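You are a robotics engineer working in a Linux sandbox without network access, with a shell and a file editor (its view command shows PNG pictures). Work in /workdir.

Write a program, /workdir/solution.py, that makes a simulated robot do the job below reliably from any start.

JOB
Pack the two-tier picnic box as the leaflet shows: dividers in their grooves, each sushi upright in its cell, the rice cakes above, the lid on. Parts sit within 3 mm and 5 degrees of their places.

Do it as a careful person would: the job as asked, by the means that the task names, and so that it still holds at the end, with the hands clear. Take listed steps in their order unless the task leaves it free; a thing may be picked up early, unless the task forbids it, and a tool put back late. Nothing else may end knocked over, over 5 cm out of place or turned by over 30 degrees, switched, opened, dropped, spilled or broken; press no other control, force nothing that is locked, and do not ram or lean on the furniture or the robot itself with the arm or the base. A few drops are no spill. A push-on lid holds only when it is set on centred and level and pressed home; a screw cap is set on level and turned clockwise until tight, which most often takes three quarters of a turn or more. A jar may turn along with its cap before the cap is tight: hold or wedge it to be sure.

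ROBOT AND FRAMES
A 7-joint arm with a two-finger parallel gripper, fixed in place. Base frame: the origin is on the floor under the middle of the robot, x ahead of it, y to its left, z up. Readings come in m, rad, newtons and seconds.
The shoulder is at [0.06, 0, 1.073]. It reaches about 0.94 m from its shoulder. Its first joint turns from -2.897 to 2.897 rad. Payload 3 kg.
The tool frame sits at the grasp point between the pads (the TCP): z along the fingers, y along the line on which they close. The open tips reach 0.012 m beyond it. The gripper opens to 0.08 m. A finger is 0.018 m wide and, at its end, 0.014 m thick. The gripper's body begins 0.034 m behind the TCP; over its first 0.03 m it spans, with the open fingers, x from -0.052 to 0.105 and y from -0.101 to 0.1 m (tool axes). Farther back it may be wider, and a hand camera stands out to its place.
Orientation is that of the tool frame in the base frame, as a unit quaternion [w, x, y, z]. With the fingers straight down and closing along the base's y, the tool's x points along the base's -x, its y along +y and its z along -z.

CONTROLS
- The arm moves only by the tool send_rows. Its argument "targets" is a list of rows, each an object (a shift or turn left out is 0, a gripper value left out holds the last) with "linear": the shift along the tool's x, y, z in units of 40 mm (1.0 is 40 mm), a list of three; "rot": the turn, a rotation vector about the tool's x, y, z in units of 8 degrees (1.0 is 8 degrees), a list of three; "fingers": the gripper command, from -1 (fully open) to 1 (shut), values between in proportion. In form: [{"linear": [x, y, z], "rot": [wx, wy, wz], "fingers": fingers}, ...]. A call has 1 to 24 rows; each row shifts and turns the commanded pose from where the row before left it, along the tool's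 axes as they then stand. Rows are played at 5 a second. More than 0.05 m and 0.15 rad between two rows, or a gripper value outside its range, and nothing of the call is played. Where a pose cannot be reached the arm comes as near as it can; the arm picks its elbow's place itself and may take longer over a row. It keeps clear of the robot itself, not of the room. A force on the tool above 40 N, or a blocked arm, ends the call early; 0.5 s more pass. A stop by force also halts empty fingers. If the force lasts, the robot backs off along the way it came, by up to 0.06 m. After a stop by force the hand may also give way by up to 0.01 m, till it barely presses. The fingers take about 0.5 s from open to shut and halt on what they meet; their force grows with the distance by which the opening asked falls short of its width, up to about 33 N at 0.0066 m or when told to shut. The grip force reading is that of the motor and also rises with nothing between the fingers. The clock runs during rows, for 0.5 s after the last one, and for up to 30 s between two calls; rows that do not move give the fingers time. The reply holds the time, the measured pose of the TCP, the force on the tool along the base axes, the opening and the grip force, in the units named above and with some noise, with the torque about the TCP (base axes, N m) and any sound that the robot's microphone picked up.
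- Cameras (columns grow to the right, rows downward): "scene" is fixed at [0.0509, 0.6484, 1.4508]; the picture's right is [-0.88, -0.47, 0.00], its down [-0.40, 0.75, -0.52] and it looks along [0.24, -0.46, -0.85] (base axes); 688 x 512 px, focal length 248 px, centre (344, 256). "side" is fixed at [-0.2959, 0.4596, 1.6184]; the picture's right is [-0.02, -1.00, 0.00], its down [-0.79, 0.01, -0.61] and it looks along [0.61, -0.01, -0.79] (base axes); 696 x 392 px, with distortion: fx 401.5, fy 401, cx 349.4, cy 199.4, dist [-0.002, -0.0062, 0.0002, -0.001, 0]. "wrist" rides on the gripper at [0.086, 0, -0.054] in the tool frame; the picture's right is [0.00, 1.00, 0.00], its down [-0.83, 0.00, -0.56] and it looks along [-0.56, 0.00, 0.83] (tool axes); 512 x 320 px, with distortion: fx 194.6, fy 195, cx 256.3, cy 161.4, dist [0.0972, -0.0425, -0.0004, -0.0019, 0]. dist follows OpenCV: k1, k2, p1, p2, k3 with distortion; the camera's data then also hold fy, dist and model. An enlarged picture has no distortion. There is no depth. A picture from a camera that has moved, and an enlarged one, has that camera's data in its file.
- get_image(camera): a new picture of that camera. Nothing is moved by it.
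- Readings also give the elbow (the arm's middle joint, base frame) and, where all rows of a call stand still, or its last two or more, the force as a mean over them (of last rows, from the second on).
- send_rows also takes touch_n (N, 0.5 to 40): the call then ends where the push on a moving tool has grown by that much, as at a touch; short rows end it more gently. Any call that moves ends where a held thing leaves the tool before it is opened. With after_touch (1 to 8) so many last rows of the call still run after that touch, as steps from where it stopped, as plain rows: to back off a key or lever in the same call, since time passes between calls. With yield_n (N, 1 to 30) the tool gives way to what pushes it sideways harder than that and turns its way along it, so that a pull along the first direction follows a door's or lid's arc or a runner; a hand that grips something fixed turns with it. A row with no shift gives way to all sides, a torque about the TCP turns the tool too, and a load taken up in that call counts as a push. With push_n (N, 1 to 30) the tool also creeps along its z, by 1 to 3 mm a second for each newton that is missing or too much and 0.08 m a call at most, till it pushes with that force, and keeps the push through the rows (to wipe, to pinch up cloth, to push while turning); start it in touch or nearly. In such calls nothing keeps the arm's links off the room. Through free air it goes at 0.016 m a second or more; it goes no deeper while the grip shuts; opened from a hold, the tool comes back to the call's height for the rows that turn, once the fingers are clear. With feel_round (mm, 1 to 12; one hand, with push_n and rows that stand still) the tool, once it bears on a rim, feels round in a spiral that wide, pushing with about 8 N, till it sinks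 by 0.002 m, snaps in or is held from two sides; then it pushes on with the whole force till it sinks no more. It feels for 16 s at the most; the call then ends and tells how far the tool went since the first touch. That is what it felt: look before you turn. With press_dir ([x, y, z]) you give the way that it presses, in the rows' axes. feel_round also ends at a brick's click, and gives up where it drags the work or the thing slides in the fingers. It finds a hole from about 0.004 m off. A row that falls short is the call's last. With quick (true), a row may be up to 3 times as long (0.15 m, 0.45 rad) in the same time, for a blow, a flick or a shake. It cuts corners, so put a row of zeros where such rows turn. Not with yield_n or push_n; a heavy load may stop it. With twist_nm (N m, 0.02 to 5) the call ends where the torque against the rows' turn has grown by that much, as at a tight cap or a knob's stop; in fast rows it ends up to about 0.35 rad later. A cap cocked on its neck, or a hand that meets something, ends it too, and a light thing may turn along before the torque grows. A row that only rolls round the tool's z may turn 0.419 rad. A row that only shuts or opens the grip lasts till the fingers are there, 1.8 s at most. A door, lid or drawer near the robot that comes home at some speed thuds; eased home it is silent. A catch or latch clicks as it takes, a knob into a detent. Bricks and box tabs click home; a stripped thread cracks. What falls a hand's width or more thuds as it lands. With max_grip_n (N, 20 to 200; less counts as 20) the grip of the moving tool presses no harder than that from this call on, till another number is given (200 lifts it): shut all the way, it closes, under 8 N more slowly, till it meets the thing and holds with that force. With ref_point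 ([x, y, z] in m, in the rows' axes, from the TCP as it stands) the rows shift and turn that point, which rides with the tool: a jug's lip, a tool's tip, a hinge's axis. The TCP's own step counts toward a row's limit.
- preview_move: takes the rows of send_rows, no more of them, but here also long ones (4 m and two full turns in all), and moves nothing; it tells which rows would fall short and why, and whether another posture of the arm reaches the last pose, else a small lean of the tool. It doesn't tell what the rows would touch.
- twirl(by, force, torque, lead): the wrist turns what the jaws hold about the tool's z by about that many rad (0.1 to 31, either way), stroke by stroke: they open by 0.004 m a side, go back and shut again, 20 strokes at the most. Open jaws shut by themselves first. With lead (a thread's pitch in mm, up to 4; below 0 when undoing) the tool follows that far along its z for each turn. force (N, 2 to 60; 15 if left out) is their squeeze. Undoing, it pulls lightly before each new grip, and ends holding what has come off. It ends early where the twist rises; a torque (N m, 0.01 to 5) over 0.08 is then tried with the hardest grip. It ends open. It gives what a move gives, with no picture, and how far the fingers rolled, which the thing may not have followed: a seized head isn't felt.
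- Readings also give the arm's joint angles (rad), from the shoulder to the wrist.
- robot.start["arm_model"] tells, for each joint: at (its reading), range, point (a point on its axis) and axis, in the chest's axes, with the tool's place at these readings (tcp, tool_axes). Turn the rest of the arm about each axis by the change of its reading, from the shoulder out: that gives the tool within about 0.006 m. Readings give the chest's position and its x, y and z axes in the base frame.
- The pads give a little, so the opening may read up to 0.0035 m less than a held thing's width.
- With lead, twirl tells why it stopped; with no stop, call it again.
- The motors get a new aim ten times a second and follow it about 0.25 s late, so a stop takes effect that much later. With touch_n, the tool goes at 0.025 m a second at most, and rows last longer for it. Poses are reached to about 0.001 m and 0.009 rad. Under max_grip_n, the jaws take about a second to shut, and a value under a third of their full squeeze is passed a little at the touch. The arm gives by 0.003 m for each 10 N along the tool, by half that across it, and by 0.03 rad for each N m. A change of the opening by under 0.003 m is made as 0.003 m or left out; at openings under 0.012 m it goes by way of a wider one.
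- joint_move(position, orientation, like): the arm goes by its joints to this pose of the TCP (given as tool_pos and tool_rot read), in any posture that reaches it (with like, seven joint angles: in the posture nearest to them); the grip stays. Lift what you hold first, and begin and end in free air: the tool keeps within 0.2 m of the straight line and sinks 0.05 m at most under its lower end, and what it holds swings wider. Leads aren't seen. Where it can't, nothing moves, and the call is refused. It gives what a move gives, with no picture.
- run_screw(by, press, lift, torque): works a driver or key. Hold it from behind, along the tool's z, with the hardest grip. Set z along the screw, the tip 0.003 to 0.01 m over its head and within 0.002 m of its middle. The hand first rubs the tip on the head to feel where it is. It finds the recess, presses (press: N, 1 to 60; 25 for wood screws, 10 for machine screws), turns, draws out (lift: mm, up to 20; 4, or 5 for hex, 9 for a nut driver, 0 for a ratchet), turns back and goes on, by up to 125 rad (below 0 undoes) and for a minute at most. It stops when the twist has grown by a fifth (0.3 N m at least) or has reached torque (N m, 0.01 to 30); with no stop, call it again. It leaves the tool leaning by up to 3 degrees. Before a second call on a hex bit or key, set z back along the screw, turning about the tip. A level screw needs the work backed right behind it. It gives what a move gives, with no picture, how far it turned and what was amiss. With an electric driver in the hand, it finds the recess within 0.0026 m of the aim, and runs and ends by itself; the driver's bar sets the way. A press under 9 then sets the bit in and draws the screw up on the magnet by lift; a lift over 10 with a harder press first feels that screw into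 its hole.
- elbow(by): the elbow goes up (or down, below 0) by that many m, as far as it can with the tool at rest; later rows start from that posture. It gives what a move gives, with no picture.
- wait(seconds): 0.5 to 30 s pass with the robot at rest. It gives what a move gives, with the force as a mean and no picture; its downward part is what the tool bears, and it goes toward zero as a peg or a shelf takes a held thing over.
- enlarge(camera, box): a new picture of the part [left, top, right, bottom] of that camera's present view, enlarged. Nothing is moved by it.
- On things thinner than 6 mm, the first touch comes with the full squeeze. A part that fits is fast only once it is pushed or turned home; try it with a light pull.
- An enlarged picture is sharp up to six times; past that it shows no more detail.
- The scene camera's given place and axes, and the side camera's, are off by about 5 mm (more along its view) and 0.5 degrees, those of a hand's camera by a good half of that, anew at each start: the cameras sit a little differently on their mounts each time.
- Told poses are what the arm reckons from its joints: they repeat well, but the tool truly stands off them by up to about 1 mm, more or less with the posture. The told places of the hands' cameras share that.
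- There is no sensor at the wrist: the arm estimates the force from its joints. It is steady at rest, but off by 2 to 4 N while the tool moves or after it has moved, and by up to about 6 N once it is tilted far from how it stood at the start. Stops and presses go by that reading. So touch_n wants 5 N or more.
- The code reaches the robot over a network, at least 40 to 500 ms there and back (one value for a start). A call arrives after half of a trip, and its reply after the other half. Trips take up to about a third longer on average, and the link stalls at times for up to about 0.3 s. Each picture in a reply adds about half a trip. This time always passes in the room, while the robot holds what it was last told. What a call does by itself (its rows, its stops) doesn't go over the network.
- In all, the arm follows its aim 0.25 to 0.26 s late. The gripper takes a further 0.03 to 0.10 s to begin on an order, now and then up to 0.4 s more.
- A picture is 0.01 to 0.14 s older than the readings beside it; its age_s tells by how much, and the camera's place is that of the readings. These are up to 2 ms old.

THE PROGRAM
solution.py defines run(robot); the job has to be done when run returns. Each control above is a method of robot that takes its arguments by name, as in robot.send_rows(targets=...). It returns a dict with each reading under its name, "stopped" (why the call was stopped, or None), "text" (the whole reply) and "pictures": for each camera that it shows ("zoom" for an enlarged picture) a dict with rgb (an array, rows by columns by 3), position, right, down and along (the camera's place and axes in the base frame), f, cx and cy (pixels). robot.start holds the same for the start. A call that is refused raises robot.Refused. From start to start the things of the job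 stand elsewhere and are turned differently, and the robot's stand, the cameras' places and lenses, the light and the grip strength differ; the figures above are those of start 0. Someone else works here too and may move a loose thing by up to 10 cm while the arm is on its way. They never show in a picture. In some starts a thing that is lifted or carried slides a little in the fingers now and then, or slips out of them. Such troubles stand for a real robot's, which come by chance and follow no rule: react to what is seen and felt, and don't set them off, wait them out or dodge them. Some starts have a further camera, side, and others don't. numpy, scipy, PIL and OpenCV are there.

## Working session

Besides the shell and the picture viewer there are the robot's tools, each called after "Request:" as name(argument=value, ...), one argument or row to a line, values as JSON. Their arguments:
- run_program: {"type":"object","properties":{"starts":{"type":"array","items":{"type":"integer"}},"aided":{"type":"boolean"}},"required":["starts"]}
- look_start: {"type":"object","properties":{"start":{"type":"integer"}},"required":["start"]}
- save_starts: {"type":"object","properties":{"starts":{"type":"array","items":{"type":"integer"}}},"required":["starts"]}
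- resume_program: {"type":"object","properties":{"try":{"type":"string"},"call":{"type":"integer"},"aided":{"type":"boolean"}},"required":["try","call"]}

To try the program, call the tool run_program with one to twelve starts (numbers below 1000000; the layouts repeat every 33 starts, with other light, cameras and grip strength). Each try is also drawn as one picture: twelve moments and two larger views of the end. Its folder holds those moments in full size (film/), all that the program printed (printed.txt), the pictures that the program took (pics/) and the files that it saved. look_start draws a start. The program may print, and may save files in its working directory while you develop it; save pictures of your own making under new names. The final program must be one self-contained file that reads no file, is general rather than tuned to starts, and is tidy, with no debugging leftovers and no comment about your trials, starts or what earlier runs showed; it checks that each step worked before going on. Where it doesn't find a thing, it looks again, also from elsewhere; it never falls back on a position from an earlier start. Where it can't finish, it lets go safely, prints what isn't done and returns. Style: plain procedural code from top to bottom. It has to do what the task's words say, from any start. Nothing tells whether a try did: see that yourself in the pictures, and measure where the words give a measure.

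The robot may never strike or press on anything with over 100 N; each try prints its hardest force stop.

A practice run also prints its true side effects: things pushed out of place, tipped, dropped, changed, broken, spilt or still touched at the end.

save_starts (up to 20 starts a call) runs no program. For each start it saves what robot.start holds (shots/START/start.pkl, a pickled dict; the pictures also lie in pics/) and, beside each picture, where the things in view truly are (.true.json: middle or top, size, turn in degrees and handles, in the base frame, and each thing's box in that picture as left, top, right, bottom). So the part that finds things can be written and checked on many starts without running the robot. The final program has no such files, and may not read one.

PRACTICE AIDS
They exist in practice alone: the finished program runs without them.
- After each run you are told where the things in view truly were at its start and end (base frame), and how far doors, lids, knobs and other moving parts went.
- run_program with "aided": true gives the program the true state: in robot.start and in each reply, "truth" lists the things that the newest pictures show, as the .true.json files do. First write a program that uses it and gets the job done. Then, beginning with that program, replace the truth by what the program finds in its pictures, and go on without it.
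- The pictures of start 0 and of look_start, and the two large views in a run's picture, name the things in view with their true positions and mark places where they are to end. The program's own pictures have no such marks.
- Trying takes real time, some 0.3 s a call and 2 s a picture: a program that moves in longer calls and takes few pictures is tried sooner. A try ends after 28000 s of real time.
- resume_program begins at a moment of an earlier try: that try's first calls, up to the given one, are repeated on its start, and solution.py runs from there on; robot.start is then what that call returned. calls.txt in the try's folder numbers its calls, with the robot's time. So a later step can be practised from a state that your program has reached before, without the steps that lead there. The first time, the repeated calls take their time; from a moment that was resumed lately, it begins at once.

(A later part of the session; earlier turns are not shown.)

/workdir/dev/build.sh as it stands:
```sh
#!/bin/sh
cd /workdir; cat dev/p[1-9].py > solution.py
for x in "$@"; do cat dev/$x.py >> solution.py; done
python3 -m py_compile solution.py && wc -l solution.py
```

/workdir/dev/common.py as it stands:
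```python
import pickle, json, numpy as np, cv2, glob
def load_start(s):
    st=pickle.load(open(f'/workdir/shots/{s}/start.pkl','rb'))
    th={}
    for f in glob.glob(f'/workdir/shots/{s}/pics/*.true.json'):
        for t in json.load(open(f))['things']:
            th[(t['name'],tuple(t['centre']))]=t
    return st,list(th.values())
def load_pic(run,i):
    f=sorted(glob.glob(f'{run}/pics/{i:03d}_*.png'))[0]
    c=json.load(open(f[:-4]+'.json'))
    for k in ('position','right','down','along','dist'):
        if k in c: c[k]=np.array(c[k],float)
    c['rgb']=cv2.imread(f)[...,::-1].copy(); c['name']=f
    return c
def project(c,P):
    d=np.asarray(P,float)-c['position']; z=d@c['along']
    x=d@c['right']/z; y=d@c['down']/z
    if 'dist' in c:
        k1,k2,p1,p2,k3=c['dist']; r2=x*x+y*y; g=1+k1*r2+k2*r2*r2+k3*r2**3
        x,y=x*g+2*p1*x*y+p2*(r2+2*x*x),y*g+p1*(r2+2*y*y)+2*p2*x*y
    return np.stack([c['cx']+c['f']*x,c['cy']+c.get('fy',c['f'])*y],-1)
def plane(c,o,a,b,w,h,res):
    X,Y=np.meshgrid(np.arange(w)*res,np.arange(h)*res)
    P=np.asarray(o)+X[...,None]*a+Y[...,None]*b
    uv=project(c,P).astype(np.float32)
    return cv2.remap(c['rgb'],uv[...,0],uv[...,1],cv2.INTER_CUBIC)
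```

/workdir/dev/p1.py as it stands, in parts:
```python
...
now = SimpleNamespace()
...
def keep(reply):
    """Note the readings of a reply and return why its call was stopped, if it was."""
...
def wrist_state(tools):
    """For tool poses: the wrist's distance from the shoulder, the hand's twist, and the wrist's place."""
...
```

```bash
cd /workdir && cat dev/p3.py dev/p4.py; cat dev/dbg.py
```

```text
# ---------------------------------------------------------------- the tiers

TIER_HALF, TIER_INNER_HALF = np.array([95, 83]) * MM, np.array([90, 78]) * MM
TIER_RED_HALF = np.array([90.7, 78.95]) * MM
TIER_HEIGHT, TIER_RED_TOP, TIER_FLOOR, TIER_PITCH = 50 * MM, 49.5 * MM, 8 * MM, 47 * MM
RIB_TOP, LONG_GROOVE, SHORT_GROOVE = 32 * MM, 26 * MM, 30 * MM
LEVEL = np.array([30 * MM, 30 * MM, 30 * MM, 0, 0, 20 * DEG])


def tier_edges(eye):
    return rectangle(TIER_RED_HALF, TIER_RED_TOP, 'redness')


def spot_tiers(picture):
    """Rough poses of open tiers: red level rectangles, their distance told by their size."""
    origin, places = camera(picture)[:3, 3], []
    mask = cv2.morphologyEx((likeness(picture, 'red') > 0.5).astype(np.uint8), cv2.MORPH_OPEN, np.ones((3, 3)))
    for outline, whole in blobs(picture, mask, 300):
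        flat = (onto_level(picture, outline, origin[2] - 1) - origin)[:, :2].astype(np.float32)
        middle, sides, angle = cv2.minAreaRect(flat)
        scale = np.sqrt(4 * TIER_RED_HALF.prod() / (sides[0] * sides[1]))
        filled = cv2.contourArea(flat) / (sides[0] * sides[1])
        if filled > 0.85 and 1.04 < max(sides) / min(sides) < 1.28 and scale < 1.1:
            foot = origin + scale * np.r_[middle, -1] - TIER_RED_TOP * UP
            place = pose(foot, spin(angle * DEG + (sides[1] > sides[0]) * np.pi / 2))
            place, share = fit([picture], tier_edges, place, LEVEL, np.array([8, 4, 2]) * MM * max(1, scale / 0.3))
            if share > 0.7:
                places.append(place)
    return places


def grooves(picture, place):
    """Above zero where the walls of a tier show the lower tier's grooves rather than the upper's."""
    eye, contrasts = apply(inverse(place), camera(picture)[:3, 3]), {True: [], False: []}
    for axis, side in ((0, 1), (0, -1), (1, 1), (1, -1)):
        if side * eye[axis] < TIER_INNER_HALF[axis] - 0.04:
            for along in np.array([-1, 0, 1]) * (LONG_GROOVE, SHORT_GROOVE)[axis]:
                points = np.full((25, 3), 24 * MM)
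                points[:, axis] = side * (TIER_INNER_HALF[axis] - MM)
                points[:, 1 - axis] = along + np.linspace(-9, 9, 25) * MM
                points = apply(place, points)
                if in_view(picture, points).all():
                    shade = np.log(sample(picture.rgb[..., 0], project(picture, points)[0]) + 0.05)
                    contrasts[bool(along)].append(np.ptp(shade - gaussian_filter1d(shade, 6)))
    return np.mean(contrasts[True] or [0]) - np.mean(contrasts[False] or [0])


# ---------------------------------------------------------------- the lid, the dividers and the leaflet

LID_TOP, HANDLE_TOP = 10 * MM, 28 * MM
HANDLE_HALF = np.array([30, 7]) * MM
DIVIDER_LENGTH = {'long': 179 * MM, 'short': 155 * MM, 'plain': 155 * MM}
DIVIDER_HEIGHT, DIVIDER_THICKNESS, RACK_FLOOR = 23.6 * MM, 3.5 * MM, 4 * MM
LEAFLET_SIZE = np.array([420, 297]) * MM


def slab(half, low, high):
    return corners([*-np.asarray(half), low], [*half, high])


def bevelled(half, low, high, cut):
    return np.vstack([slab(half, low, high - cut), slab(half - cut, low, high)])


def lid_edges(eye):
    return [silhouette(bevelled(TIER_HALF - 0.5 * MM, 4.7 * MM, LID_TOP, 2.2 * MM), eye, 'darkness', 4 * MM),
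            silhouette(bevelled(HANDLE_HALF, 10.7 * MM, HANDLE_TOP, 1.5 * MM), eye, 'redness', 1.5 * MM)]


def spot_lids(picture, foot):
    """Poses of lids that stand at this height: a red handle on a dark plate."""
    places = []
    for outline, whole in blobs(picture, likeness(picture, 'red') > 0.5, 25):
        flat = onto_level(picture, outline, foot + 21 * MM)[:, :2].astype(np.float32)
        middle, sides, angle = cv2.minAreaRect(flat)
        if whole and 45 * MM < max(sides) < 90 * MM and 8 * MM < min(sides) < 45 * MM:
            start = pose([*middle, foot], spin(angle * DEG + (sides[1] > sides[0]) * np.pi / 2))
            if sample(likeness(picture, 'black'), project(picture, apply(start, circle(0.05, LID_TOP)[0]))[0]).mean() > 0.4:
                tries = [fit([picture], lid_edges, nudged(start, [0, 0, 0, 0, 0, twist * DEG]), LEVEL * [1, 1, 0, 1, 1, 1],
                             np.array([14, 8, 4, 2]) * MM) for twist in (0, -12, 12)]
                place, share = max(tries, key=lambda result: result[1])
                if share > 0.6:
                    places.append(place)
    return places


def divider_body(kind):
    half, cut = DIVIDER_LENGTH[kind] / 2, 2 * MM
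    return np.vstack([slab([half, DIVIDER_THICKNESS / 2], cut, DIVIDER_HEIGHT - cut),
                      slab([half - cut, DIVIDER_THICKNESS / 2], 0, DIVIDER_HEIGHT)])


def divider_model(kind):
    return lambda eye: [silhouette(divider_body(kind), eye, 'yellowness', 1.2 * MM)]


def spot_rack(picture):
    """The middle and direction of the largest group of golden strips, with its area; or None."""
    step, height = 2 * MM, now.table + 22 * MM
    grid = np.mgrid[-0.45:0.45:step, -0.45:0.45:step].transpose(1, 2, 0) + picture.tool[:2, 3]
    spots = project(picture, np.dstack([grid, np.full(grid.shape[:2], height)]))[0]
    gold = sample(likeness(picture, 'gold') * (picture.hsv[..., 1] > 0.48) * picture.open_view, spots)
    groups = cv2.morphologyEx((gold > 0.5).astype(np.uint8), cv2.MORPH_CLOSE, np.ones((11, 11)))
    best = None
    for outline in cv2.findContours(groups, cv2.RETR_EXTERNAL, cv2.CHAIN_APPROX_NONE)[0]:
        inside = cv2.drawContours(np.zeros_like(groups), [outline], 0, 1, -1) > 0
        area, sides = inside.sum() * step ** 2, np.array(cv2.minAreaRect(outline)[1]) * step
        if area > 0.002 and 0.13 < sides.max() < 0.28:
            across = np.gradient(cv2.GaussianBlur(gold, (0, 0), 1))
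            stripes = (across[0] + 1j * across[1])[inside] ** 2
            merit = abs(stripes.sum())
            if merit > 0.4 * np.abs(stripes).sum() and (best is None or merit > best[0]):
                best = merit, pose([*grid[inside].mean(0), now.table + RACK_FLOOR], spin(np.angle(stripes.sum()) / 2 + np.pi / 2))
    return best


def yellow_at(picture, place, x, y, z):
    """How yellow a picture is at points given in a pose's frame."""
    points = apply(place, np.stack(np.broadcast_arrays(x, y, z), -1))
    return sample(likeness(picture, 'yellowness'), project(picture, points)[0])


def spot_dividers(picture, rack):
    """The dividers that stand side by side around this pose, as (long or short, pose)."""
    steps, found = np.arange(-120, 121) * MM, []
    tops = yellow_at(picture, rack, steps, steps[:, None], DIVIDER_HEIGHT)
    across = gaussian_filter1d(np.median(tops[:, 70:-70], 1), 1.5)
    for row in find_peaks(across, distance=18, prominence=0.3 * np.ptp(across))[0]:
        along = tops[row - 1:row + 2].max(0)
        golden = label(binary_closing(along > 0.6 * np.median(along[70:-70]), np.ones(9)))[0]
        strip = steps[golden == golden[len(steps) // 2]]
        kind = min(('long', 'short'), key=lambda kind: abs(DIVIDER_LENGTH[kind] - np.ptp(strip)))
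        place, share = fit([picture], divider_model(kind), nudged(rack, [strip.mean(), steps[row], 0, 0, 0, 0]),
                           [10 * MM, 10 * MM, 0, 0, 0, 5 * DEG], np.array([5, 3, 1.5]) * MM)
        if share > 0.4 and abs(DIVIDER_LENGTH[kind] - np.ptp(strip)) < 10 * MM:
            found.append((kind, place))
    return found


def notches(picture, place):
    """From 0 to about 1: how plainly a short divider's side shows the notches in its lower edge."""
    sides, face = np.array([-1, 1]), np.sign(apply(inverse(place), camera(picture)[:3, 3])[1]) * DIVIDER_THICKNESS / 2
    shade = yellow_at(picture, place, sides * (LONG_GROOVE + np.arange(-9, 10)[:, None] * MM), face, 5 * MM)
    return 1 - np.mean(shade[5:-5].min(0) / np.maximum(np.median(shade, 0), 0.05))


def spot_leaflet(pictures):
    """Points all over the leaflet, from the print that several pictures share; or None."""
    finder, marks, points = cv2.SIFT_create(contrastThreshold=0.02), [], []
    for picture in pictures:
        grey = np.clip(picture.rgb.mean(2) * 150, 0, 255).astype(np.uint8)
        keys, looks = finder.detectAndCompute(grey, picture.open_view)
        if len(keys) > 2:
            marks.append((camera(picture)[:3, 3], rays(picture, [key.pt for key in keys]), looks))
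    for (a, ways_a, looks_a), (b, ways_b, looks_b) in combinations(marks, 2):
        for first, second in cv2.BFMatcher().knnMatch(looks_a, looks_b, k=2):
            way_a, way_b = ways_a[first.queryIdx], ways_b[first.trainIdx]
            if first.distance < 0.85 * second.distance and way_a @ way_b < 0.99:
                s, t = np.linalg.lstsq(np.column_stack([way_a, -way_b]), b - a, rcond=None)[0]
                point = a + s * way_a
                if length(point - b - t * way_b) < 3 * MM and 0.1 < s < 0.7 and 0.02 < point[2] - now.table < 0.3:
                    points.append(point)
    points, best, chance = np.array(points), [], np.random.default_rng(0)
    for _ in range(600 if len(points) > 10 else 0):
        a, b, c = points[chance.choice(len(points), 3, replace=False)]
        normal = unit(np.cross(b - a, c - a))
        near = points[np.abs((points - a) @ normal) < 3 * MM]
        if 0.2 < abs(normal[2]) < 0.75 and len(near) > len(best):
            best = near
    if len(best) < 12:
        return None
    middle = best.mean(0)
    normal = np.linalg.svd(best - middle)[2][2]
    across = unit(np.cross(UP, normal))
    upward = unit(UP - normal * normal[2])
    foot = middle - upward * (middle[2] - now.table) / upward[2]
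    seen = np.clip((best - foot) @ across, -LEAFLET_SIZE[0], LEAFLET_SIZE[0])
    sides = min(seen.max() - LEAFLET_SIZE[0], seen.min()), max(seen.min() + LEAFLET_SIZE[0], seen.max())
    u, v = np.meshgrid(np.arange(*sides, 8 * MM), np.arange(0, LEAFLET_SIZE[1] + 12 * MM, 8 * MM))
    return foot + u.reshape(-1, 1) * across + v.reshape(-1, 1) * upward


# ---------------------------------------------------------------- the food

# Each kind: the colour that shows from above, the radius of that patch, and the shape.
FOOD = {
    'tuna': ('tuna', 15.5 * MM, 'dome'), 'salmon': ('salmon', 15.5 * MM, 'dome'), 'egg': ('egg', 15.5 * MM, 'dome'),
    'cucumber': ('green', 8.5 * MM, 'roll'), 'plum': ('plum', 9.2 * MM, 'roll'),
    'pink': ('pink', 20 * MM, 'cake'), 'green': ('green', 20 * MM, 'cake'),
}

# Each shape: its profile as (height, radius) in mm, and the height at which its colour begins.
SHAPES = {
    'dome': ([(0, 10), (4.2, 15.4), (11, 16.3), (13.6, 16.7), (16, 17), (19.5, 16), (22.5, 14.1), (25.3, 10.9),
              (27.2, 7.2), (28.2, 3)], 13.6),
    'roll': ([(0, 16), (1, 17), (26.6, 17), (27.6, 16)], 27.6),
    'cake': ([(0, 16), (6, 20), (13, 22.3), (16.7, 21.2), (26.8, 14.5), (29.2, 9.3), (30, 1)], 13),
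}
PACKED_COLOURS = {'tuna': 'blueness', 'egg': 'yellowness'}     # against the red tier and its golden dividers
ROLL_RICE = 15.4 * MM
FOOD_MIDDLE = 14 * MM * UP
BODIES = {shape: np.vstack([circle(r * MM, z * MM)[0] for z, r in profile]) for shape, (profile, _) in SHAPES.items()}


def food_model(kind, packed=False):
    colour, radius, shape = FOOD[kind]
    colour = PACKED_COLOURS.get(kind, colour) if packed else colour
    profile, waist = np.array(SHAPES[shape][0]) * MM, SHAPES[shape][1] * MM

    def edges(eye):
        outline = silhouette(BODIES[shape], eye, 'darkness' if shape == 'roll' else colour)
        if shape == 'roll':
            face = [circle(radius, waist, colour), circle(ROLL_RICE, waist, 'white')]
            flanks = (outline[0][:, 2] > 3 * MM) & (outline[0][:, 2] < waist - 3 * MM)
            return [part(outline, flanks)] + (face if unit(eye - waist * UP)[2] > 0.2 else [])
        belt = circle(np.interp(waist, *profile.T), waist, colour, 50)
        facing = np.sum(unit(belt[0] * [1, 1, 0]) * unit(eye - belt[0]), 1) > 0.08
        found = [part(outline, outline[0][:, 2] > waist + 0.3 * MM), part(belt, facing)]
        if shape == 'dome' and unit(eye - profile[-1, 0] * UP)[2] > 0.3:
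            points, tangents, _ = circle(*profile[-1, ::-1], count=20)
            found.append((points, -tangents, colour))
        return found

    return edges


def squashed_model(kind, width):
    """The model of a piece of food that is squeezed to this width along its y axis."""
    scale, edges = np.array([1, min(1, width / np.ptp(BODIES[FOOD[kind][2]][:, 1])), 1]), food_model(kind)
    return lambda eye: [(points * scale, unit(ways * scale), colour) for points, ways, colour in edges(eye / scale)]


def spot_food(picture):
    """Round patches of the foods' colours and sizes, as (kind, rough middle, merit)."""
    origin, found = camera(picture)[:3, 3], []
    ring = circle(1.0, 0.0, count=20)[0]
    for kind, (colour, radius, shape) in FOOD.items():
        match = likeness(picture, colour)
        mask = np.zeros_like(picture.open_view)
        cv2.drawContours(mask, [outline for outline, _ in blobs(picture, match > 0.5, 8)], -1, 1, -1)
        depth = cv2.distanceTransform(mask, cv2.DIST_L2, 5)
        rows, columns = np.nonzero((depth >= cv2.dilate(depth, np.ones((7, 7)))) & (depth > 1.5))
        if not len(rows):
            continue
        height = now.table + (31 if shape == 'roll' else 23) * MM
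        for middle, room in zip(onto_level(picture, np.c_[columns, rows], height), depth[rows, columns]):
            way = middle - origin
            if not 0.4 < room * project(picture, middle)[1] / picture.focal[0] / radius < 1.6 or length(way) > 0.55:
                continue
            around = ring if shape == 'roll' else ring @ turn(shortest_turn(UP, -way)).T

            def share(image, *sizes):
                spots = project(picture, middle + radius * np.vstack([around * size for size in sizes]))[0]
                shown = sample(picture.open_view, spots) > 0
                return sample(image, spots)[shown].mean() if shown.mean() > 0.6 else np.nan

            for _ in range(3):
                points = middle + radius * np.vstack([around * size for size in (0.7, 1.0, 1.2)])
                weights = sample(match, project(picture, points)[0]) + 1e-3
                middle = onto_level(picture, project(picture, weights @ points / weights.sum())[0], height)[0]
            merit = share(match, 0.45, 0.7) - share(match, 1.4, 1.6)
            if shape == 'roll':
                merit *= min(1, 2 * share(likeness(picture, 'white'), 1.4))
            elif kind in ('egg', 'tuna'):
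                merit -= max(0, share(likeness(picture, 'black'), 1.2, 1.4) - 0.5)
            if merit > 0.5:
                found.append((kind, middle, merit))
    found.sort(key=lambda item: -item[2])
    return [item for i, item in enumerate(found)
            if all(length((item[1] - other[1])[:2]) > 22 * MM for other in found[:i])]


def overlap(picture, kind, place):
    """How well the coloured patch that a piece of food would show covers the one in the picture."""
    colour, radius, shape = FOOD[kind]
    body, waist = BODIES[shape], SHAPES[shape][1] * MM
    expected, near = np.zeros_like(picture.open_view), np.zeros_like(picture.open_view)
    cover(picture, apply(place, circle(radius, waist)[0] if shape == 'roll' else body[body[:, 2] >= waist]), expected, 1)
    if apply(inverse(place), camera(picture)[:3, 3])[2] < waist:
        cover(picture, apply(place, body[body[:, 2] <= waist]), expected, 0)
    cover(picture, apply(place, 1.25 * (body - FOOD_MIDDLE) + FOOD_MIDDLE), near, 1)
    seen = (likeness(picture, colour) > 0.5) & (near & picture.open_view > 0)
    expected = expected & picture.open_view > 0
    return np.sum(seen & expected), np.sum(seen | expected)


def fit_food(kind, pictures, middle):
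    """The pose of a piece of food near this point, however it lies, and how well it matches."""
    model, results = food_model(kind), []

    def attempt(middle, tilt, spread, bonus):
        start = pose(middle - turn(tilt) @ FOOD_MIDDLE, turn(tilt))
        place, share = fit(pictures, model, start, [20 * MM] * 3 + [spread] * 2 + [0], np.array([9, 6, 3, 2, 1]) * MM)
        both, either = np.sum([overlap(picture, kind, place) for picture in pictures], 0)
        results.append((0.3 * share + 0.7 * both / max(either, 1) + bonus, place))

    attempt(middle, np.zeros(3), 0, 0.035)
    middle = apply(results[0][1], FOOD_MIDDLE) if results[0][0] > 0.5 else middle
    for tilt, count in ((0, 1), (35, 5), (80, 6), (125, 6)):
        for heading in np.arange(count) * 2 * np.pi / count:
            attempt(middle, spin(heading)[:, 0] * tilt * DEG, 40 * DEG, 0.0)
        merit, place = max(results, key=lambda result: result[0])
        if merit > 0.9:
            break
    return place, merit


# ======== debug hooks (not part of the final program)
import time as _time, pickle as _pickle, traceback as _tb
np.set_printoptions(precision=1, suppress=True, linewidth=200)
_LOG = open('log.txt', 'w'); _S = SimpleNamespace(t=0, call=0, pic=0, truth=[], depth=0, recs=[], raw=None)
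def _log(*a):
    print(f'[{_S.t:6.1f} c{_S.call} p{_S.pic}]' + ' ' * _S.depth, *a, file=_LOG, flush=True)
def _ps(T): return f"{np.round(T[:3,3]*1000,1)} y{np.degrees(bearing(T[:3,0])):.1f} t{np.degrees(angle_between(T[:3,2],UP)):.1f}"
_NAMES = dict(lower='lower', upper='upper', lid='lid', long='long', short='short', plain='plain', tuna='tuna', salmon='salmon', egg='egg', cucumber='cucumber', plum='plum', pink='pink', green='green')
def _err(kind, place):
    c = apply(place, extent(kind).mean(0)); T = [t for t in _S.truth if _NAMES[kind] in t['name']]
    if not T: return ''
    t = min(T, key=lambda t: length(c - t['centre']))
    if length(c - t['centre']) > 0.15: return ''
    return f"ERR{(c - t['centre']) * 1e3} tilt{t['tilt']}" + ('' if kind in FOOD else f" dyaw{wrap(bearing(place[:3,0]) / DEG - t['yaw'], 180):.1f}")
class _Proxy:
    def __init__(s, r): s._r = r
    def __getattr__(s, n):
        f = getattr(s._r, n)
        if n in ('start', 'Refused'): return f
        def g(**k):
            r = f(**k); _S.call += 1; _S.t = r.get('time_s', _S.t)
            if n in ('get_image', 'enlarge'):
                _S.pic += 1
                if 'truth' in r: _S.truth = r['truth']
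            if r.get('stopped'): _log('STOP', n, len(k.get('targets', [])), {a: b for a, b in k.items() if a != 'targets'}, r['stopped'][:110], 'F', np.array(r['ft_force']))
            for line_ in r.get('text', '').split('\n'):
                if 'sound' in line_.lower() or 'heard' in line_.lower(): _log('SOUND', line_[:120])
            return r
        return g
def _wrap(name, after=None, before=None):
    f = globals()[name]
    def g(*a, **k):
        if before: _log(name, before(*a, **k))
        _S.depth += 1; t0 = _time.process_time()
        try: r = f(*a, **k)
        except Trouble as e:
            _log(name, 'TROUBLE', e); raise
        finally: _S.depth -= 1
        if after: _log(name, '->', after(r, *a, **k), f'({_time.process_time() - t0:.1f}s)')
        return r
    globals()[name] = g
_develop = develop
def develop(raw, gains, on_hand):
    p = _develop(raw, gains, on_hand); p.raw = raw; p.n = _S.pic; return p
def _rec(tag, pics, **k):
    _S.recs.append(dict(tag=tag, t=_S.t, pics=[dict(raw=p.raw, tool=p.tool, opening=p.opening, view=np.packbits(p.open_view), n=p.n) for p in pics], correction=now.correction, gains=now.gains, table=getattr(now, 'table', 0), truth=_S.truth, **k))
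_fit = fit
def fit(pictures, model_, start, spread, reaches, pads=()):
    import sys
    r = _fit(pictures, model_, start, spread, reaches, pads); who = sys._getframe(1).f_code.co_name
    if who in _WATCH:
        L = sys._getframe(1).f_locals; th = L.get('thing') or L.get('tier') or L.get('far')
        d = inverse(start) @ r[0]
        _log('fit', who, th.kind, f'share {r[1]:.2f} d{d[:3,3]*1e3} r{turn_vector(d[:3,:3])/DEG}', _err(th.kind, r[0]))
        _rec(who, pictures, kind=th.kind, start=start, place=r[0], share=r[1])
    return r
_WATCH = {'check_grip', 'pick', 'track', 'examine', 'calibrate', 'survey', 'inspect', 'refit'}
def _ff(r, kind, pictures, middle):
    _rec('food', pictures, kind=kind, start=pose(middle, np.eye(3)), place=r[0], share=r[1]); return f'{kind} {r[1]:.2f} {_ps(r[0])} {_err(kind, r[0])}'
_wrap('fit_food', _ff)
_wrap('survey', lambda r: f'table {now.table*1e3:.1f} leaflet {len(now.leaflet)} corr {now.correction[:3,3]*1e3} {turn_vector(now.correction[:3,:3])/DEG}\n' + '\n'.join(f'      {t.kind} {_ps(t.place)} d{length((centre(t)-now.shoulder)[:2]):.3f}' for t in now.things))
_wrap('find_dividers', lambda r: [t.kind for t in loose(*DIVIDER_LENGTH)])
_wrap('pack', None, lambda s: f'==================== {s}')
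def _gs(g):
    z = g[:3, 2]; return f'lean {np.degrees(angle_between(z, -UP)):.0f} at {g[:3,3]*1e3}'
_wrap('plan', lambda r, *a: f'{r[0]:.1f} ' + (_gs(r[2].tool) + f' worldlean {np.degrees(angle_between((r[1] @ r[2].tool)[:3,2], -UP)):.0f}' if r[2] else ''))
_wrap('pick', lambda r, *a: f'opening {now.opening*1e3:.1f} squeeze {now.squeeze:.1f}')
_wrap('restage', None, lambda *a: '')
_wrap('put_away', None, lambda *a: '')
_wrap('notches', lambda r, *a: round(r, 2))
_wrap('search', lambda r, *a: r)
def _lg():
    h = [t for t in things(*TIERS) if t is not now.held]; h = min(h, key=lambda t: length((carried() - t.place)[:3, 3] - 0.02 * UP))
    return f'{now.held.kind} rel {h.kind} {_ps(inverse(h.place) @ carried())} F{now.force} open {now.opening*1e3:.1f} sq {now.squeeze:.1f}'
_wrap('let_go', None, _lg)
_wrap('inspect', lambda r, *a: f'{_ps(r[0])} share {r[1]:.2f}'); _wrap('close_softly', lambda r, *a: f'{now.opening*1e3:.1f} {now.squeeze:.1f}')
_wrap('travel'); _wrap('set_down'); _wrap('examine')
_run = run
def run(robot):
    t0 = _time.time()
    try: _run(_Proxy(robot))
    except Exception: _log(_tb.format_exc()); print(_tb.format_exc()[-120:])
    _log('END real', round(_time.time() - t0), 'cpu', round(_time.process_time()))
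    _pickle.dump(dict(recs=_S.recs, now={k: v for k, v in vars(now).items() if k in ('shoulder', 'table', 'mount', 'leaflet', 'rails')}), open('recs.pkl', 'wb'))
```

```bash
cd /workdir; cat dev/ed.py dev/vr.py; ls runs | tail -40 | tr '\n' ' '
```

```text
def sub(f, old, new, count=1):
    f='/workdir/dev/'+f+'.py'; s=open(f).read(); assert s.count(old)>=1, (f, old[:60]); open(f,'w').write(s.replace(old,new) if count==0 else s.replace(old,new,count))
def between(f, a, b, new):
    f='/workdir/dev/'+f+'.py'; s=open(f).read(); i=s.index(a); j=s.index(b,i+1) if b else len(s); open(f,'w').write(s[:i]+new+s[j:])
# vr.py run cols [x0.7] [nodraw] picnumbers...  : draw recorded fits
import sys; sys.path.insert(0,'/workdir/dev')
from off import *
import glob as _g
R=load_recs(sys.argv[1]); ims=[]; k=1.0; dr=True
F=[f for f in sorted(_g.glob(f'/workdir/runs/{sys.argv[1]}/pics/*.png'),key=lambda f:int(f.split('/')[-1].split('_')[0])) if '/000_' not in f]
for a in sys.argv[3:]:
    if a[0]=='x': k=float(a[1:]); continue
    if a in('nodraw','draw'): dr=a=='draw'; continue
    hit=[(r,i) for r in R for i,q in enumerate(r['pics']) if q['n']==int(a)]
    if hit:
        own=[h for h in hit if h[0]['pics'][-1]['n']==int(a)]; r,i=own[-1] if own else hit[0]
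        p=pics_of(r)[i]; im=show(p,k)
        if dr: draw(im,p,model(r['kind']),r['place'],k)
        ims.append(caption(im,f"{a} {r['tag']} {r['kind']} {r['share']:.2f}"))
    else:
        ims.append(caption(cv2.resize(np.clip(cv2.imread(F[int(a)-1])*R[-1]['gains'][::-1]*150,0,255).astype(np.uint8),None,fx=k,fy=k),a))
sheet(ims,int(sys.argv[2]))
008_start50 009_start1 009_start4 010_start1 010_start4 011_start1 011_start10 011_start4 011_start9 012_start1 012_start10 012_start4 012_start9 013_start12 013_start13 013_start37 013_start4 013_start42 013_start9 014_start0 014_start12 014_start16 014_start2 014_start3 014_start5 014_start6 014_start8 015_start16 015_start2 016_start37 016_start45 016_start46 017_start16 017_start2 017_start42 017_start46 018_start16 018_start2 018_start42 018_start46 
```

```bash
cd /workdir && grep -n -B6 -A2 "does not get" runs/018_start46/log.txt | cut -c1-230 | head -30; sed -n 456,466p runs/018_start46/calls.txt | cut -c1-260; grep -n -B5 "does not get" runs/018_start42/log.txt | cut -c1-230 | head -14; cat dev/off.py
```

```text
39-[ 495.9 c319 p44] CYC short 1.6,1.5,1/-12,1 1.8,-0.3,3/-15,0 2.2,2.0,1/-12,0 3.9,1.6,1/-13,1 2.3,2.3,1/-12,0 2.5,1.5,1/-13,1 3.8,2.0,1/-11,0 4.3,2.3,1/-12,0 3.9,2.5,1/-12,0 2.0,1.5,1/-13,1
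40-[ 597.7 c385 p49] STOP send_rows 7 {'touch_n': 10} stopped in row 6: the force on the tool changed by as much as was asked; the commanded pose now lies on the ro F [0.4 0.9 0.6]
41-[ 681.4 c439 p53] STOP send_rows 7 {'touch_n': 10} stopped in row 7: the force on the tool changed by as much as was asked; the commanded pose now lies on the ro F [1.6 0.4 1.2]
42-[ 702.7 c453 p54] STOP send_rows 8 {'touch_n': 10} stopped in row 8: the force on the tool changed by as much as was asked; the commanded pose now lies on the ro F [-0.7  0.4  2.2]
43-[ 705.7 c456 p54] CYC short 3.9,2.5,1/-11,0 2.6,1.4,2/-13,0 2.5,1.7,1/-12,1 2.5,2.4,1/-11,0 1.9,0.0,3/-15,1 3.1,1.4,2/-13,1 3.5,2.0,1/-11,1 2.1,1.4,1/-13,0 3.4,1.9,1/-11,0 2.1,-0.1,3/-15,1
44-[ 708.8 c458 p54] CYC short
45:[ 719.1 c466 p54]   travel TROUBLE the arm does not get to its pose
46:[ 719.1 c466 p54]  examine TROUBLE the arm does not get to its pose
47:[ 719.1 c466 p54] DROP? the arm does not get to its pose
48:[ 728.8 c475 p54]   travel TROUBLE the arm does not get to its pose
49:[ 728.8 c475 p54]  examine TROUBLE the arm does not get to its pose
50:[ 728.8 c475 p54] DROP? the arm does not get to its pose
51-[ 730.7 c476 p54] END real 928 cpu 6
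456 705.7 s send_rows
457 706.8 s send_rows
458 708.8 s send_rows
459 710.0 s elbow
460 713.5 s send_rows
461 714.5 s elbow
462 715.4 s send_rows
463 716.3 s elbow
464 717.2 s send_rows
465 718.2 s elbow
466 719.1 s send_rows
46-[ 673.2 c467 p59] pick -> opening 13.8 squeeze 37.5 (0.1s)
47-[ 795.0 c551 p65] STOP send_rows 8 {} stopped in row 7: the held thing left the tool; the commanded pose is now the measured one F [-2.2  0.4  1. ]
48-[ 795.0 c551 p65] DROP lid 6 seg 0 after 4.5 0.0 29.1 stopped in row 7: the held thing left the tool; th
49-[ 803.9 c558 p69]  fit examine lid share 0.03 d[ 5.3  1.8 -0. ] r[-0.   0.   2.4] ERR[ 34.2  70.5 -25.8] tilt15 dyaw19.5
50-[ 803.9 c559 p70]  search -> False (2.8s)
51:[ 860.4 c598 p83]   travel TROUBLE the arm does not get to its pose
52:[ 860.4 c598 p83]  examine TROUBLE the arm does not get to its pose
53:[ 860.4 c598 p83] DROP? the arm does not get to its pose
# offline loader: from off import *
import glob as _g, pickle, sys, time
exec(compile(''.join(open(f).read() for f in sorted(_g.glob('/workdir/dev/p[0-9].py'))),'sol','exec'))
from common import load_start, load_pic
np.set_printoptions(precision=4,suppress=True,linewidth=170)
now.correction=np.eye(4)
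def load_cap(run):
    d=pickle.load(open(f'/workdir/runs/{run}/cap.pkl','rb')); now.correction=np.eye(4)
    now.gains=balance([d['log'][0]['pic']]); P=[]
    for l in d['log']:
        now.tool=l['tool']; now.opening=l['opening']; p=develop(l['pic'],now.gains,True); p.tag=l['tag']; P.append(p)
    return P,d['start']['truth'],d
def show(p,k=1):
    im=np.clip(p.rgb[...,::-1]*150,0,255).astype(np.uint8); im[p.open_view==0]//=2
    return cv2.resize(im,None,fx=k,fy=k,interpolation=cv2.INTER_CUBIC)
def draw(im,p,model,place,k=1,col=(255,255,0)):
    for pts,_,c in model(apply(inverse(place),camera(p)[:3,3])):
        if len(pts):
            for u in project(p,apply(place,pts))[0]:
                if abs(u).max()<3000: cv2.circle(im,tuple(np.round(((u+.5)*k-.5)*16).astype(int)),12,col,-1,cv2.LINE_AA,4)
    return im
def sheet(ims,cols,name='/workdir/tmp/m.png'):
    H=max(i.shape[0] for i in ims); W=max(i.shape[1] for i in ims); ims=[np.pad(i,((0,H-i.shape[0]),(0,W-i.shape[1]),(0,0))) for i in ims]
    while len(ims)%cols: ims.append(ims[0]*0)
    cv2.imwrite(name,np.vstack([np.hstack(ims[i:i+cols]) for i in range(0,len(ims),cols)]))
def ps(T): return f"{np.round(T[:3,3]*1000,1)} yaw {np.degrees(bearing(T[:3,0])):.1f} tilt {np.degrees(angle_between(T[:3,2],UP)):.1f}"

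def calib(P,th):
    C=[p for p in P if p.tag=='cal']; F=[p for p in P if p.tag=='fing' and p.opening>.05]
    for p in F: p.open_view[:]=1
    T=pose(np.array(th[0]['centre'])-0.025*UP,spin(th[0]['yaw']*DEG)); now.table=0.74
    return fit(C,tier_edges,T,LEVEL,np.array([8,5,3,2,1,1])*MM,F)
RUNS=[r[14:] for r in sorted(_g.glob('/workdir/runs/008*'))]

def load_recs(run):
    d=pickle.load(open(f'/workdir/runs/{run}/recs.pkl','rb')); vars(now).update(d['now']); return d['recs']
def pics_of(r):
    now.correction=r['correction']; now.table=r['table']; now.gains=r['gains']; P=[]
    for q in r['pics']:
        now.tool=q['tool']; now.opening=q['opening']; p=develop(q['raw'],r['gains'],True); p.n=q['n']
        p.open_view=np.unpackbits(q['view'])[:p.open_view.size].reshape(p.open_view.shape); P.append(p)
    return P
def caption(im,t): cv2.putText(im,t,(3,14),0,0.45,(0,255,255),1); return im
def err(r,place):
    k=r['kind']; c=apply(place,extent(k).mean(0)); T=[t for t in r['truth'] if k in t['name']]
    if not T: return None
    t=min(T,key=lambda t:length(c-t['centre'])); return (c-t['centre'])*1e3, t
```

```bash
cd /workdir && ls runs/018_start46 runs/018_start46/film | head -40; cat dev/x5.py; python3 - <<'E'
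import pickle
d=pickle.load(open('/workdir/shots/0/start.pkl','rb'))
print(d['arm_model'])
E
```

```text
runs/018_start46:
calls.txt
film
film.png
log.txt
pics
printed.txt
recs.pkl
solution.py

runs/018_start46/film:
00_0s.png
01_35s.png
02_63s.png
03_101s.png
04_143s.png
05_180s.png
06_249s.png
07_309s.png
08_428s.png
09_589s.png
10_654s.png
11_731s.png

def _cycles(th, n):
    pictures = examine(th); _, place, grip = plan(th, Target(None, th.place))
    if grip is None: return 0
    pick(th, place, grip, pictures); T = th.place @ grip.tool; out = []
    toward = unit((now.shoulder - T[:3, 3]) * [1, 1, 0]); up = raised(T, 0.075)
    away = pose(up[:3, 3] + 0.15 * toward, spin(-0.5 * np.sign(wrist_state(T)[1] - 0.8)) @ up[:3, :3])
    for i in range(n):
        t0 = _S.t; s = follow(line(now.tool, up, 0.02))
        for k, g in enumerate((away, up, away, up)):
            s = s or follow([within_reach(t) for t in line(now.tool, g, 0.028)])
            if s: break
        if s or now.opening < 2 * MM:
            _log('DROP', th.kind, i, 'seg', k, f'after {_S.t - t0:.1f}', now.opening, now.squeeze, s and s[:50]); look(); rise(0.08); look(); now.held = None; return i + 1
        p = take(apply(carried(), hull(th.kind, 10 * MM)))
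        pl, sh = _fit([p], model(th.kind), carried(), [3 * MM, 0.3 * MM, 3 * MM, 0, 5 * DEG, 0.5 * DEG] if th.kind in DIVIDER_LENGTH else FREE / 4, np.r_[10 * MM, FINE])
        d = inverse(carried()) @ pl; tr = min((t for t in _S.truth if th.kind in t['name']), key=lambda t: length(np.array(t['centre']) - now.tool[:3, 3]), default=None)
        out.append(f"{d[0,3]*1e3:.1f},{d[2,3]*1e3:.1f},{turn_vector(d[:3,:3])[1]/DEG:.0f}" + (f"/{(tr['centre'][2]-now.tool[2,3])*1e3:.0f},{tr['tilt']}" if tr else ''))
        follow(line(now.tool, raised(T, 0.03), 0.02)); settle(raised(T, 0.025)); follow(line(now.tool, T, 0.005), touch_n=10)
        set_opening(grip.wide); follow(line(now.tool, T, 0.005)); set_opening(0)
        if i % 10 == 9: _log('CYC', th.kind, *out); out = []
    set_opening(grip.wide); now.held = None; rise(0.06); _log('CYC', th.kind, *out)
    return n
def _exp(robot):
    begin(robot); survey(); left = 30
    for th in loose('short', 'plain'):
        try:
            if left > 0: left -= _cycles(th, left)
        except Trouble as e: _log('DROP?', e); now.held = None; rise(0.05)
    for _ in range(2):
        try: _cycles(things('lid')[0], 10)
        except Trouble as e: _log('DROP?', e); now.held = None; rise(0.05)
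_run = _exp
{'at': [0.11135, -0.21869, 0.00908, 2.33822, 0.00227, 1.02311, 0.11851], 'range': [[-2.86234, 2.86234], [-1.72788, 1.72788], [-2.86234, 2.86234], [0.10472, 3.03687], [-2.86234, 2.86234], [-0.57596, 3.12414], [-3.64774, 2.07694]], 'point': [[0.06, 0.0, 0.0], [0.06, 0.0, 0.0], [-0.0081, -0.0076, 0.3085], [0.0718, 0.0021, 0.3264], [0.4398, 0.0463, 0.1965], [0.4398, 0.0463, 0.1965], [0.5271, 0.0567, 0.0894]], 'axis': [[0.0, 0.0, 1.0], [-0.1111, 0.9938, 0.0], [-0.2156, -0.0241, 0.9762], [-0.1199, 0.9928, -0.002], [0.8472, 0.1013, -0.5216], [-0.1187, 0.9929, -0.0001], [-0.0011, -0.0002, -1.0]], 'slides': [False, False, False, False, False, False, False], 'tcp': [0.527, 0.0567, -0.0106], 'tool_axes': [[-1.0, -0.0004, 0.0011], [-0.0005, 1.0, -0.0002], [-0.0011, -0.0002, -1.0]]}
```

```bash
cd /workdir && cat > dev/x6.py <<'E'

def _exp(robot):
    s = robot.start; keep(s); now.robot = robot
    print(s['text'][:700]); print(s['tool_pos'], s['joint angles'], s['elbow'])
    r = robot.elbow(by=0.2); print(r['text'][:160], r['joint angles'])
    keep(r); now.shoulder = np.array([0.06, 0, 1.073]); print(wrist_state(now.tool)[:2])
_run = _exp
E
dev/build.sh dbg x6
```

```text
1796 solution.py
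```

Request:
resume_program(
  try="018_start46",
  call=460,
)

```text
start 46: the program ran to its end; ended at 715 s after 1 calls; force stops 0; side effects: none; picture: runs/019_start46/film.png
truly, at the start (base frame, m): lower tier middle [0.619, 0.336, 0.767], turned -45.0 degrees; upper tier middle [0.821, 0.166, 0.765], turned -44.0 degrees; picnic box lid middle [0.453, 0.523, 0.754], turned -47.0 degrees; long notched divider middle [0.533, 0.25, 0.756], turned -45.0 degrees; long notched divider middle [0.513, 0.231, 0.756], turned -45.0 degrees; short notched divider middle [0.494, 0.211, 0.756], turned -45.0 degrees; short notched divider middle [0.474, 0.191, 0.756], turned -45.0 degrees; plain divider middle [0.454, 0.171, 0.756], turned -45.0 degrees; salmon sushi middle [0.234, 0.638, 0.754], turned 150.0 degrees; salmon sushi middle [0.388, 0.397, 0.764], turned -165.0 degrees; tuna sushi middle [0.238, 0.37, 0.754], turned -125.0 degrees; tuna sushi middle [0.36, 0.326, 0.764], turned -88.0 degrees; egg sushi middle [0.41, 0.716, 0.754], turned -7.0 degrees; egg sushi middle [0.173, 0.584, 0.754], turned -149.0 degrees; cucumber roll middle [0.294, 0.502, 0.763], turned 65.0 degrees; cucumber roll middle [0.349, 0.238, 0.753], turned 178.0 degrees
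truly, at the end (base frame, m): lower tier middle [0.619, 0.336, 0.767], turned -45.0 degrees; upper tier middle [0.821, 0.166, 0.765], turned -44.0 degrees; picnic box lid middle [0.453, 0.523, 0.754], turned -47.0 degrees; long notched divider middle [0.533, 0.25, 0.756], turned -45.0 degrees; long notched divider middle [0.513, 0.231, 0.756], turned -45.0 degrees; short notched divider middle [0.497, 0.208, 0.756], turned -45.0 degrees; short notched divider middle [0.474, 0.191, 0.756], turned -45.0 degrees; plain divider middle [0.454, 0.171, 0.756], turned -45.0 degrees; salmon sushi middle [0.234, 0.638, 0.754], turned 150.0 degrees; salmon sushi middle [0.388, 0.397, 0.764], turned -165.0 degrees; tuna sushi middle [0.238, 0.37, 0.754], turned -125.0 degrees; tuna sushi middle [0.36, 0.326, 0.764], turned -88.0 degrees; egg sushi middle [0.41, 0.716, 0.754], turned -7.0 degrees; egg sushi middle [0.173, 0.584, 0.754], turned -149.0 degrees; cucumber roll middle [0.294, 0.502, 0.763], turned 65.0 degrees; cucumber roll middle [0.349, 0.238, 0.753], turned 178.0 degrees
time_s: 713.5
tool_pos: [0.4251, 0.4702, 0.9132]
tool_rot: [-0.001, 0.182, 0.983, 0.003]
ft_force: [0.9, 1.1, 0.6]
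torque: [-0.17, 0.09, 0.17]
opening: 0.0145
gripper_force: 0.2
joint angles: [2.857, -1.349, -1.59, 1.941, -1.37, 1.466, 2.011]
elbow: [0.3789, -0.0078, 1.1408]
out of reach, approached as far as the arm can: row 12 (row 12: joint 1 at its end (1 is at the shoulder); short by 0.012 m and 0.017 rad)
joints allow a turn about the tool's z of: [0.0, -5.585]
chest position: [0.0001, 0.0, 1.073]
chest axes: [[1.0, -0.0001, 0.0], [0.0001, 1.0, 0.0], [0.0, 0.0, 1.0]]
[0.4251, 0.4702, 0.9132] [2.857, -1.349, -1.59, 1.941, -1.37, 1.466, 2.011] [0.3789, -0.0078, 1.1408]
time_s: 714.5
tool_pos: [0.4249, 0.4701, 0.913]
tool_rot: [0.0, 0.181, 0.983, 0.003]
ft_force: [0.4, 1.3, 1.4]
torque: [-0.21, 0.11, 0.06]
opening: 0.0145
gripp [2.857, -1.328, -1.602, 1.943, -1.356, 1.449, 2.007]
(np.float64(0.5081345247450822), np.float64(-1.274156300691219))
```

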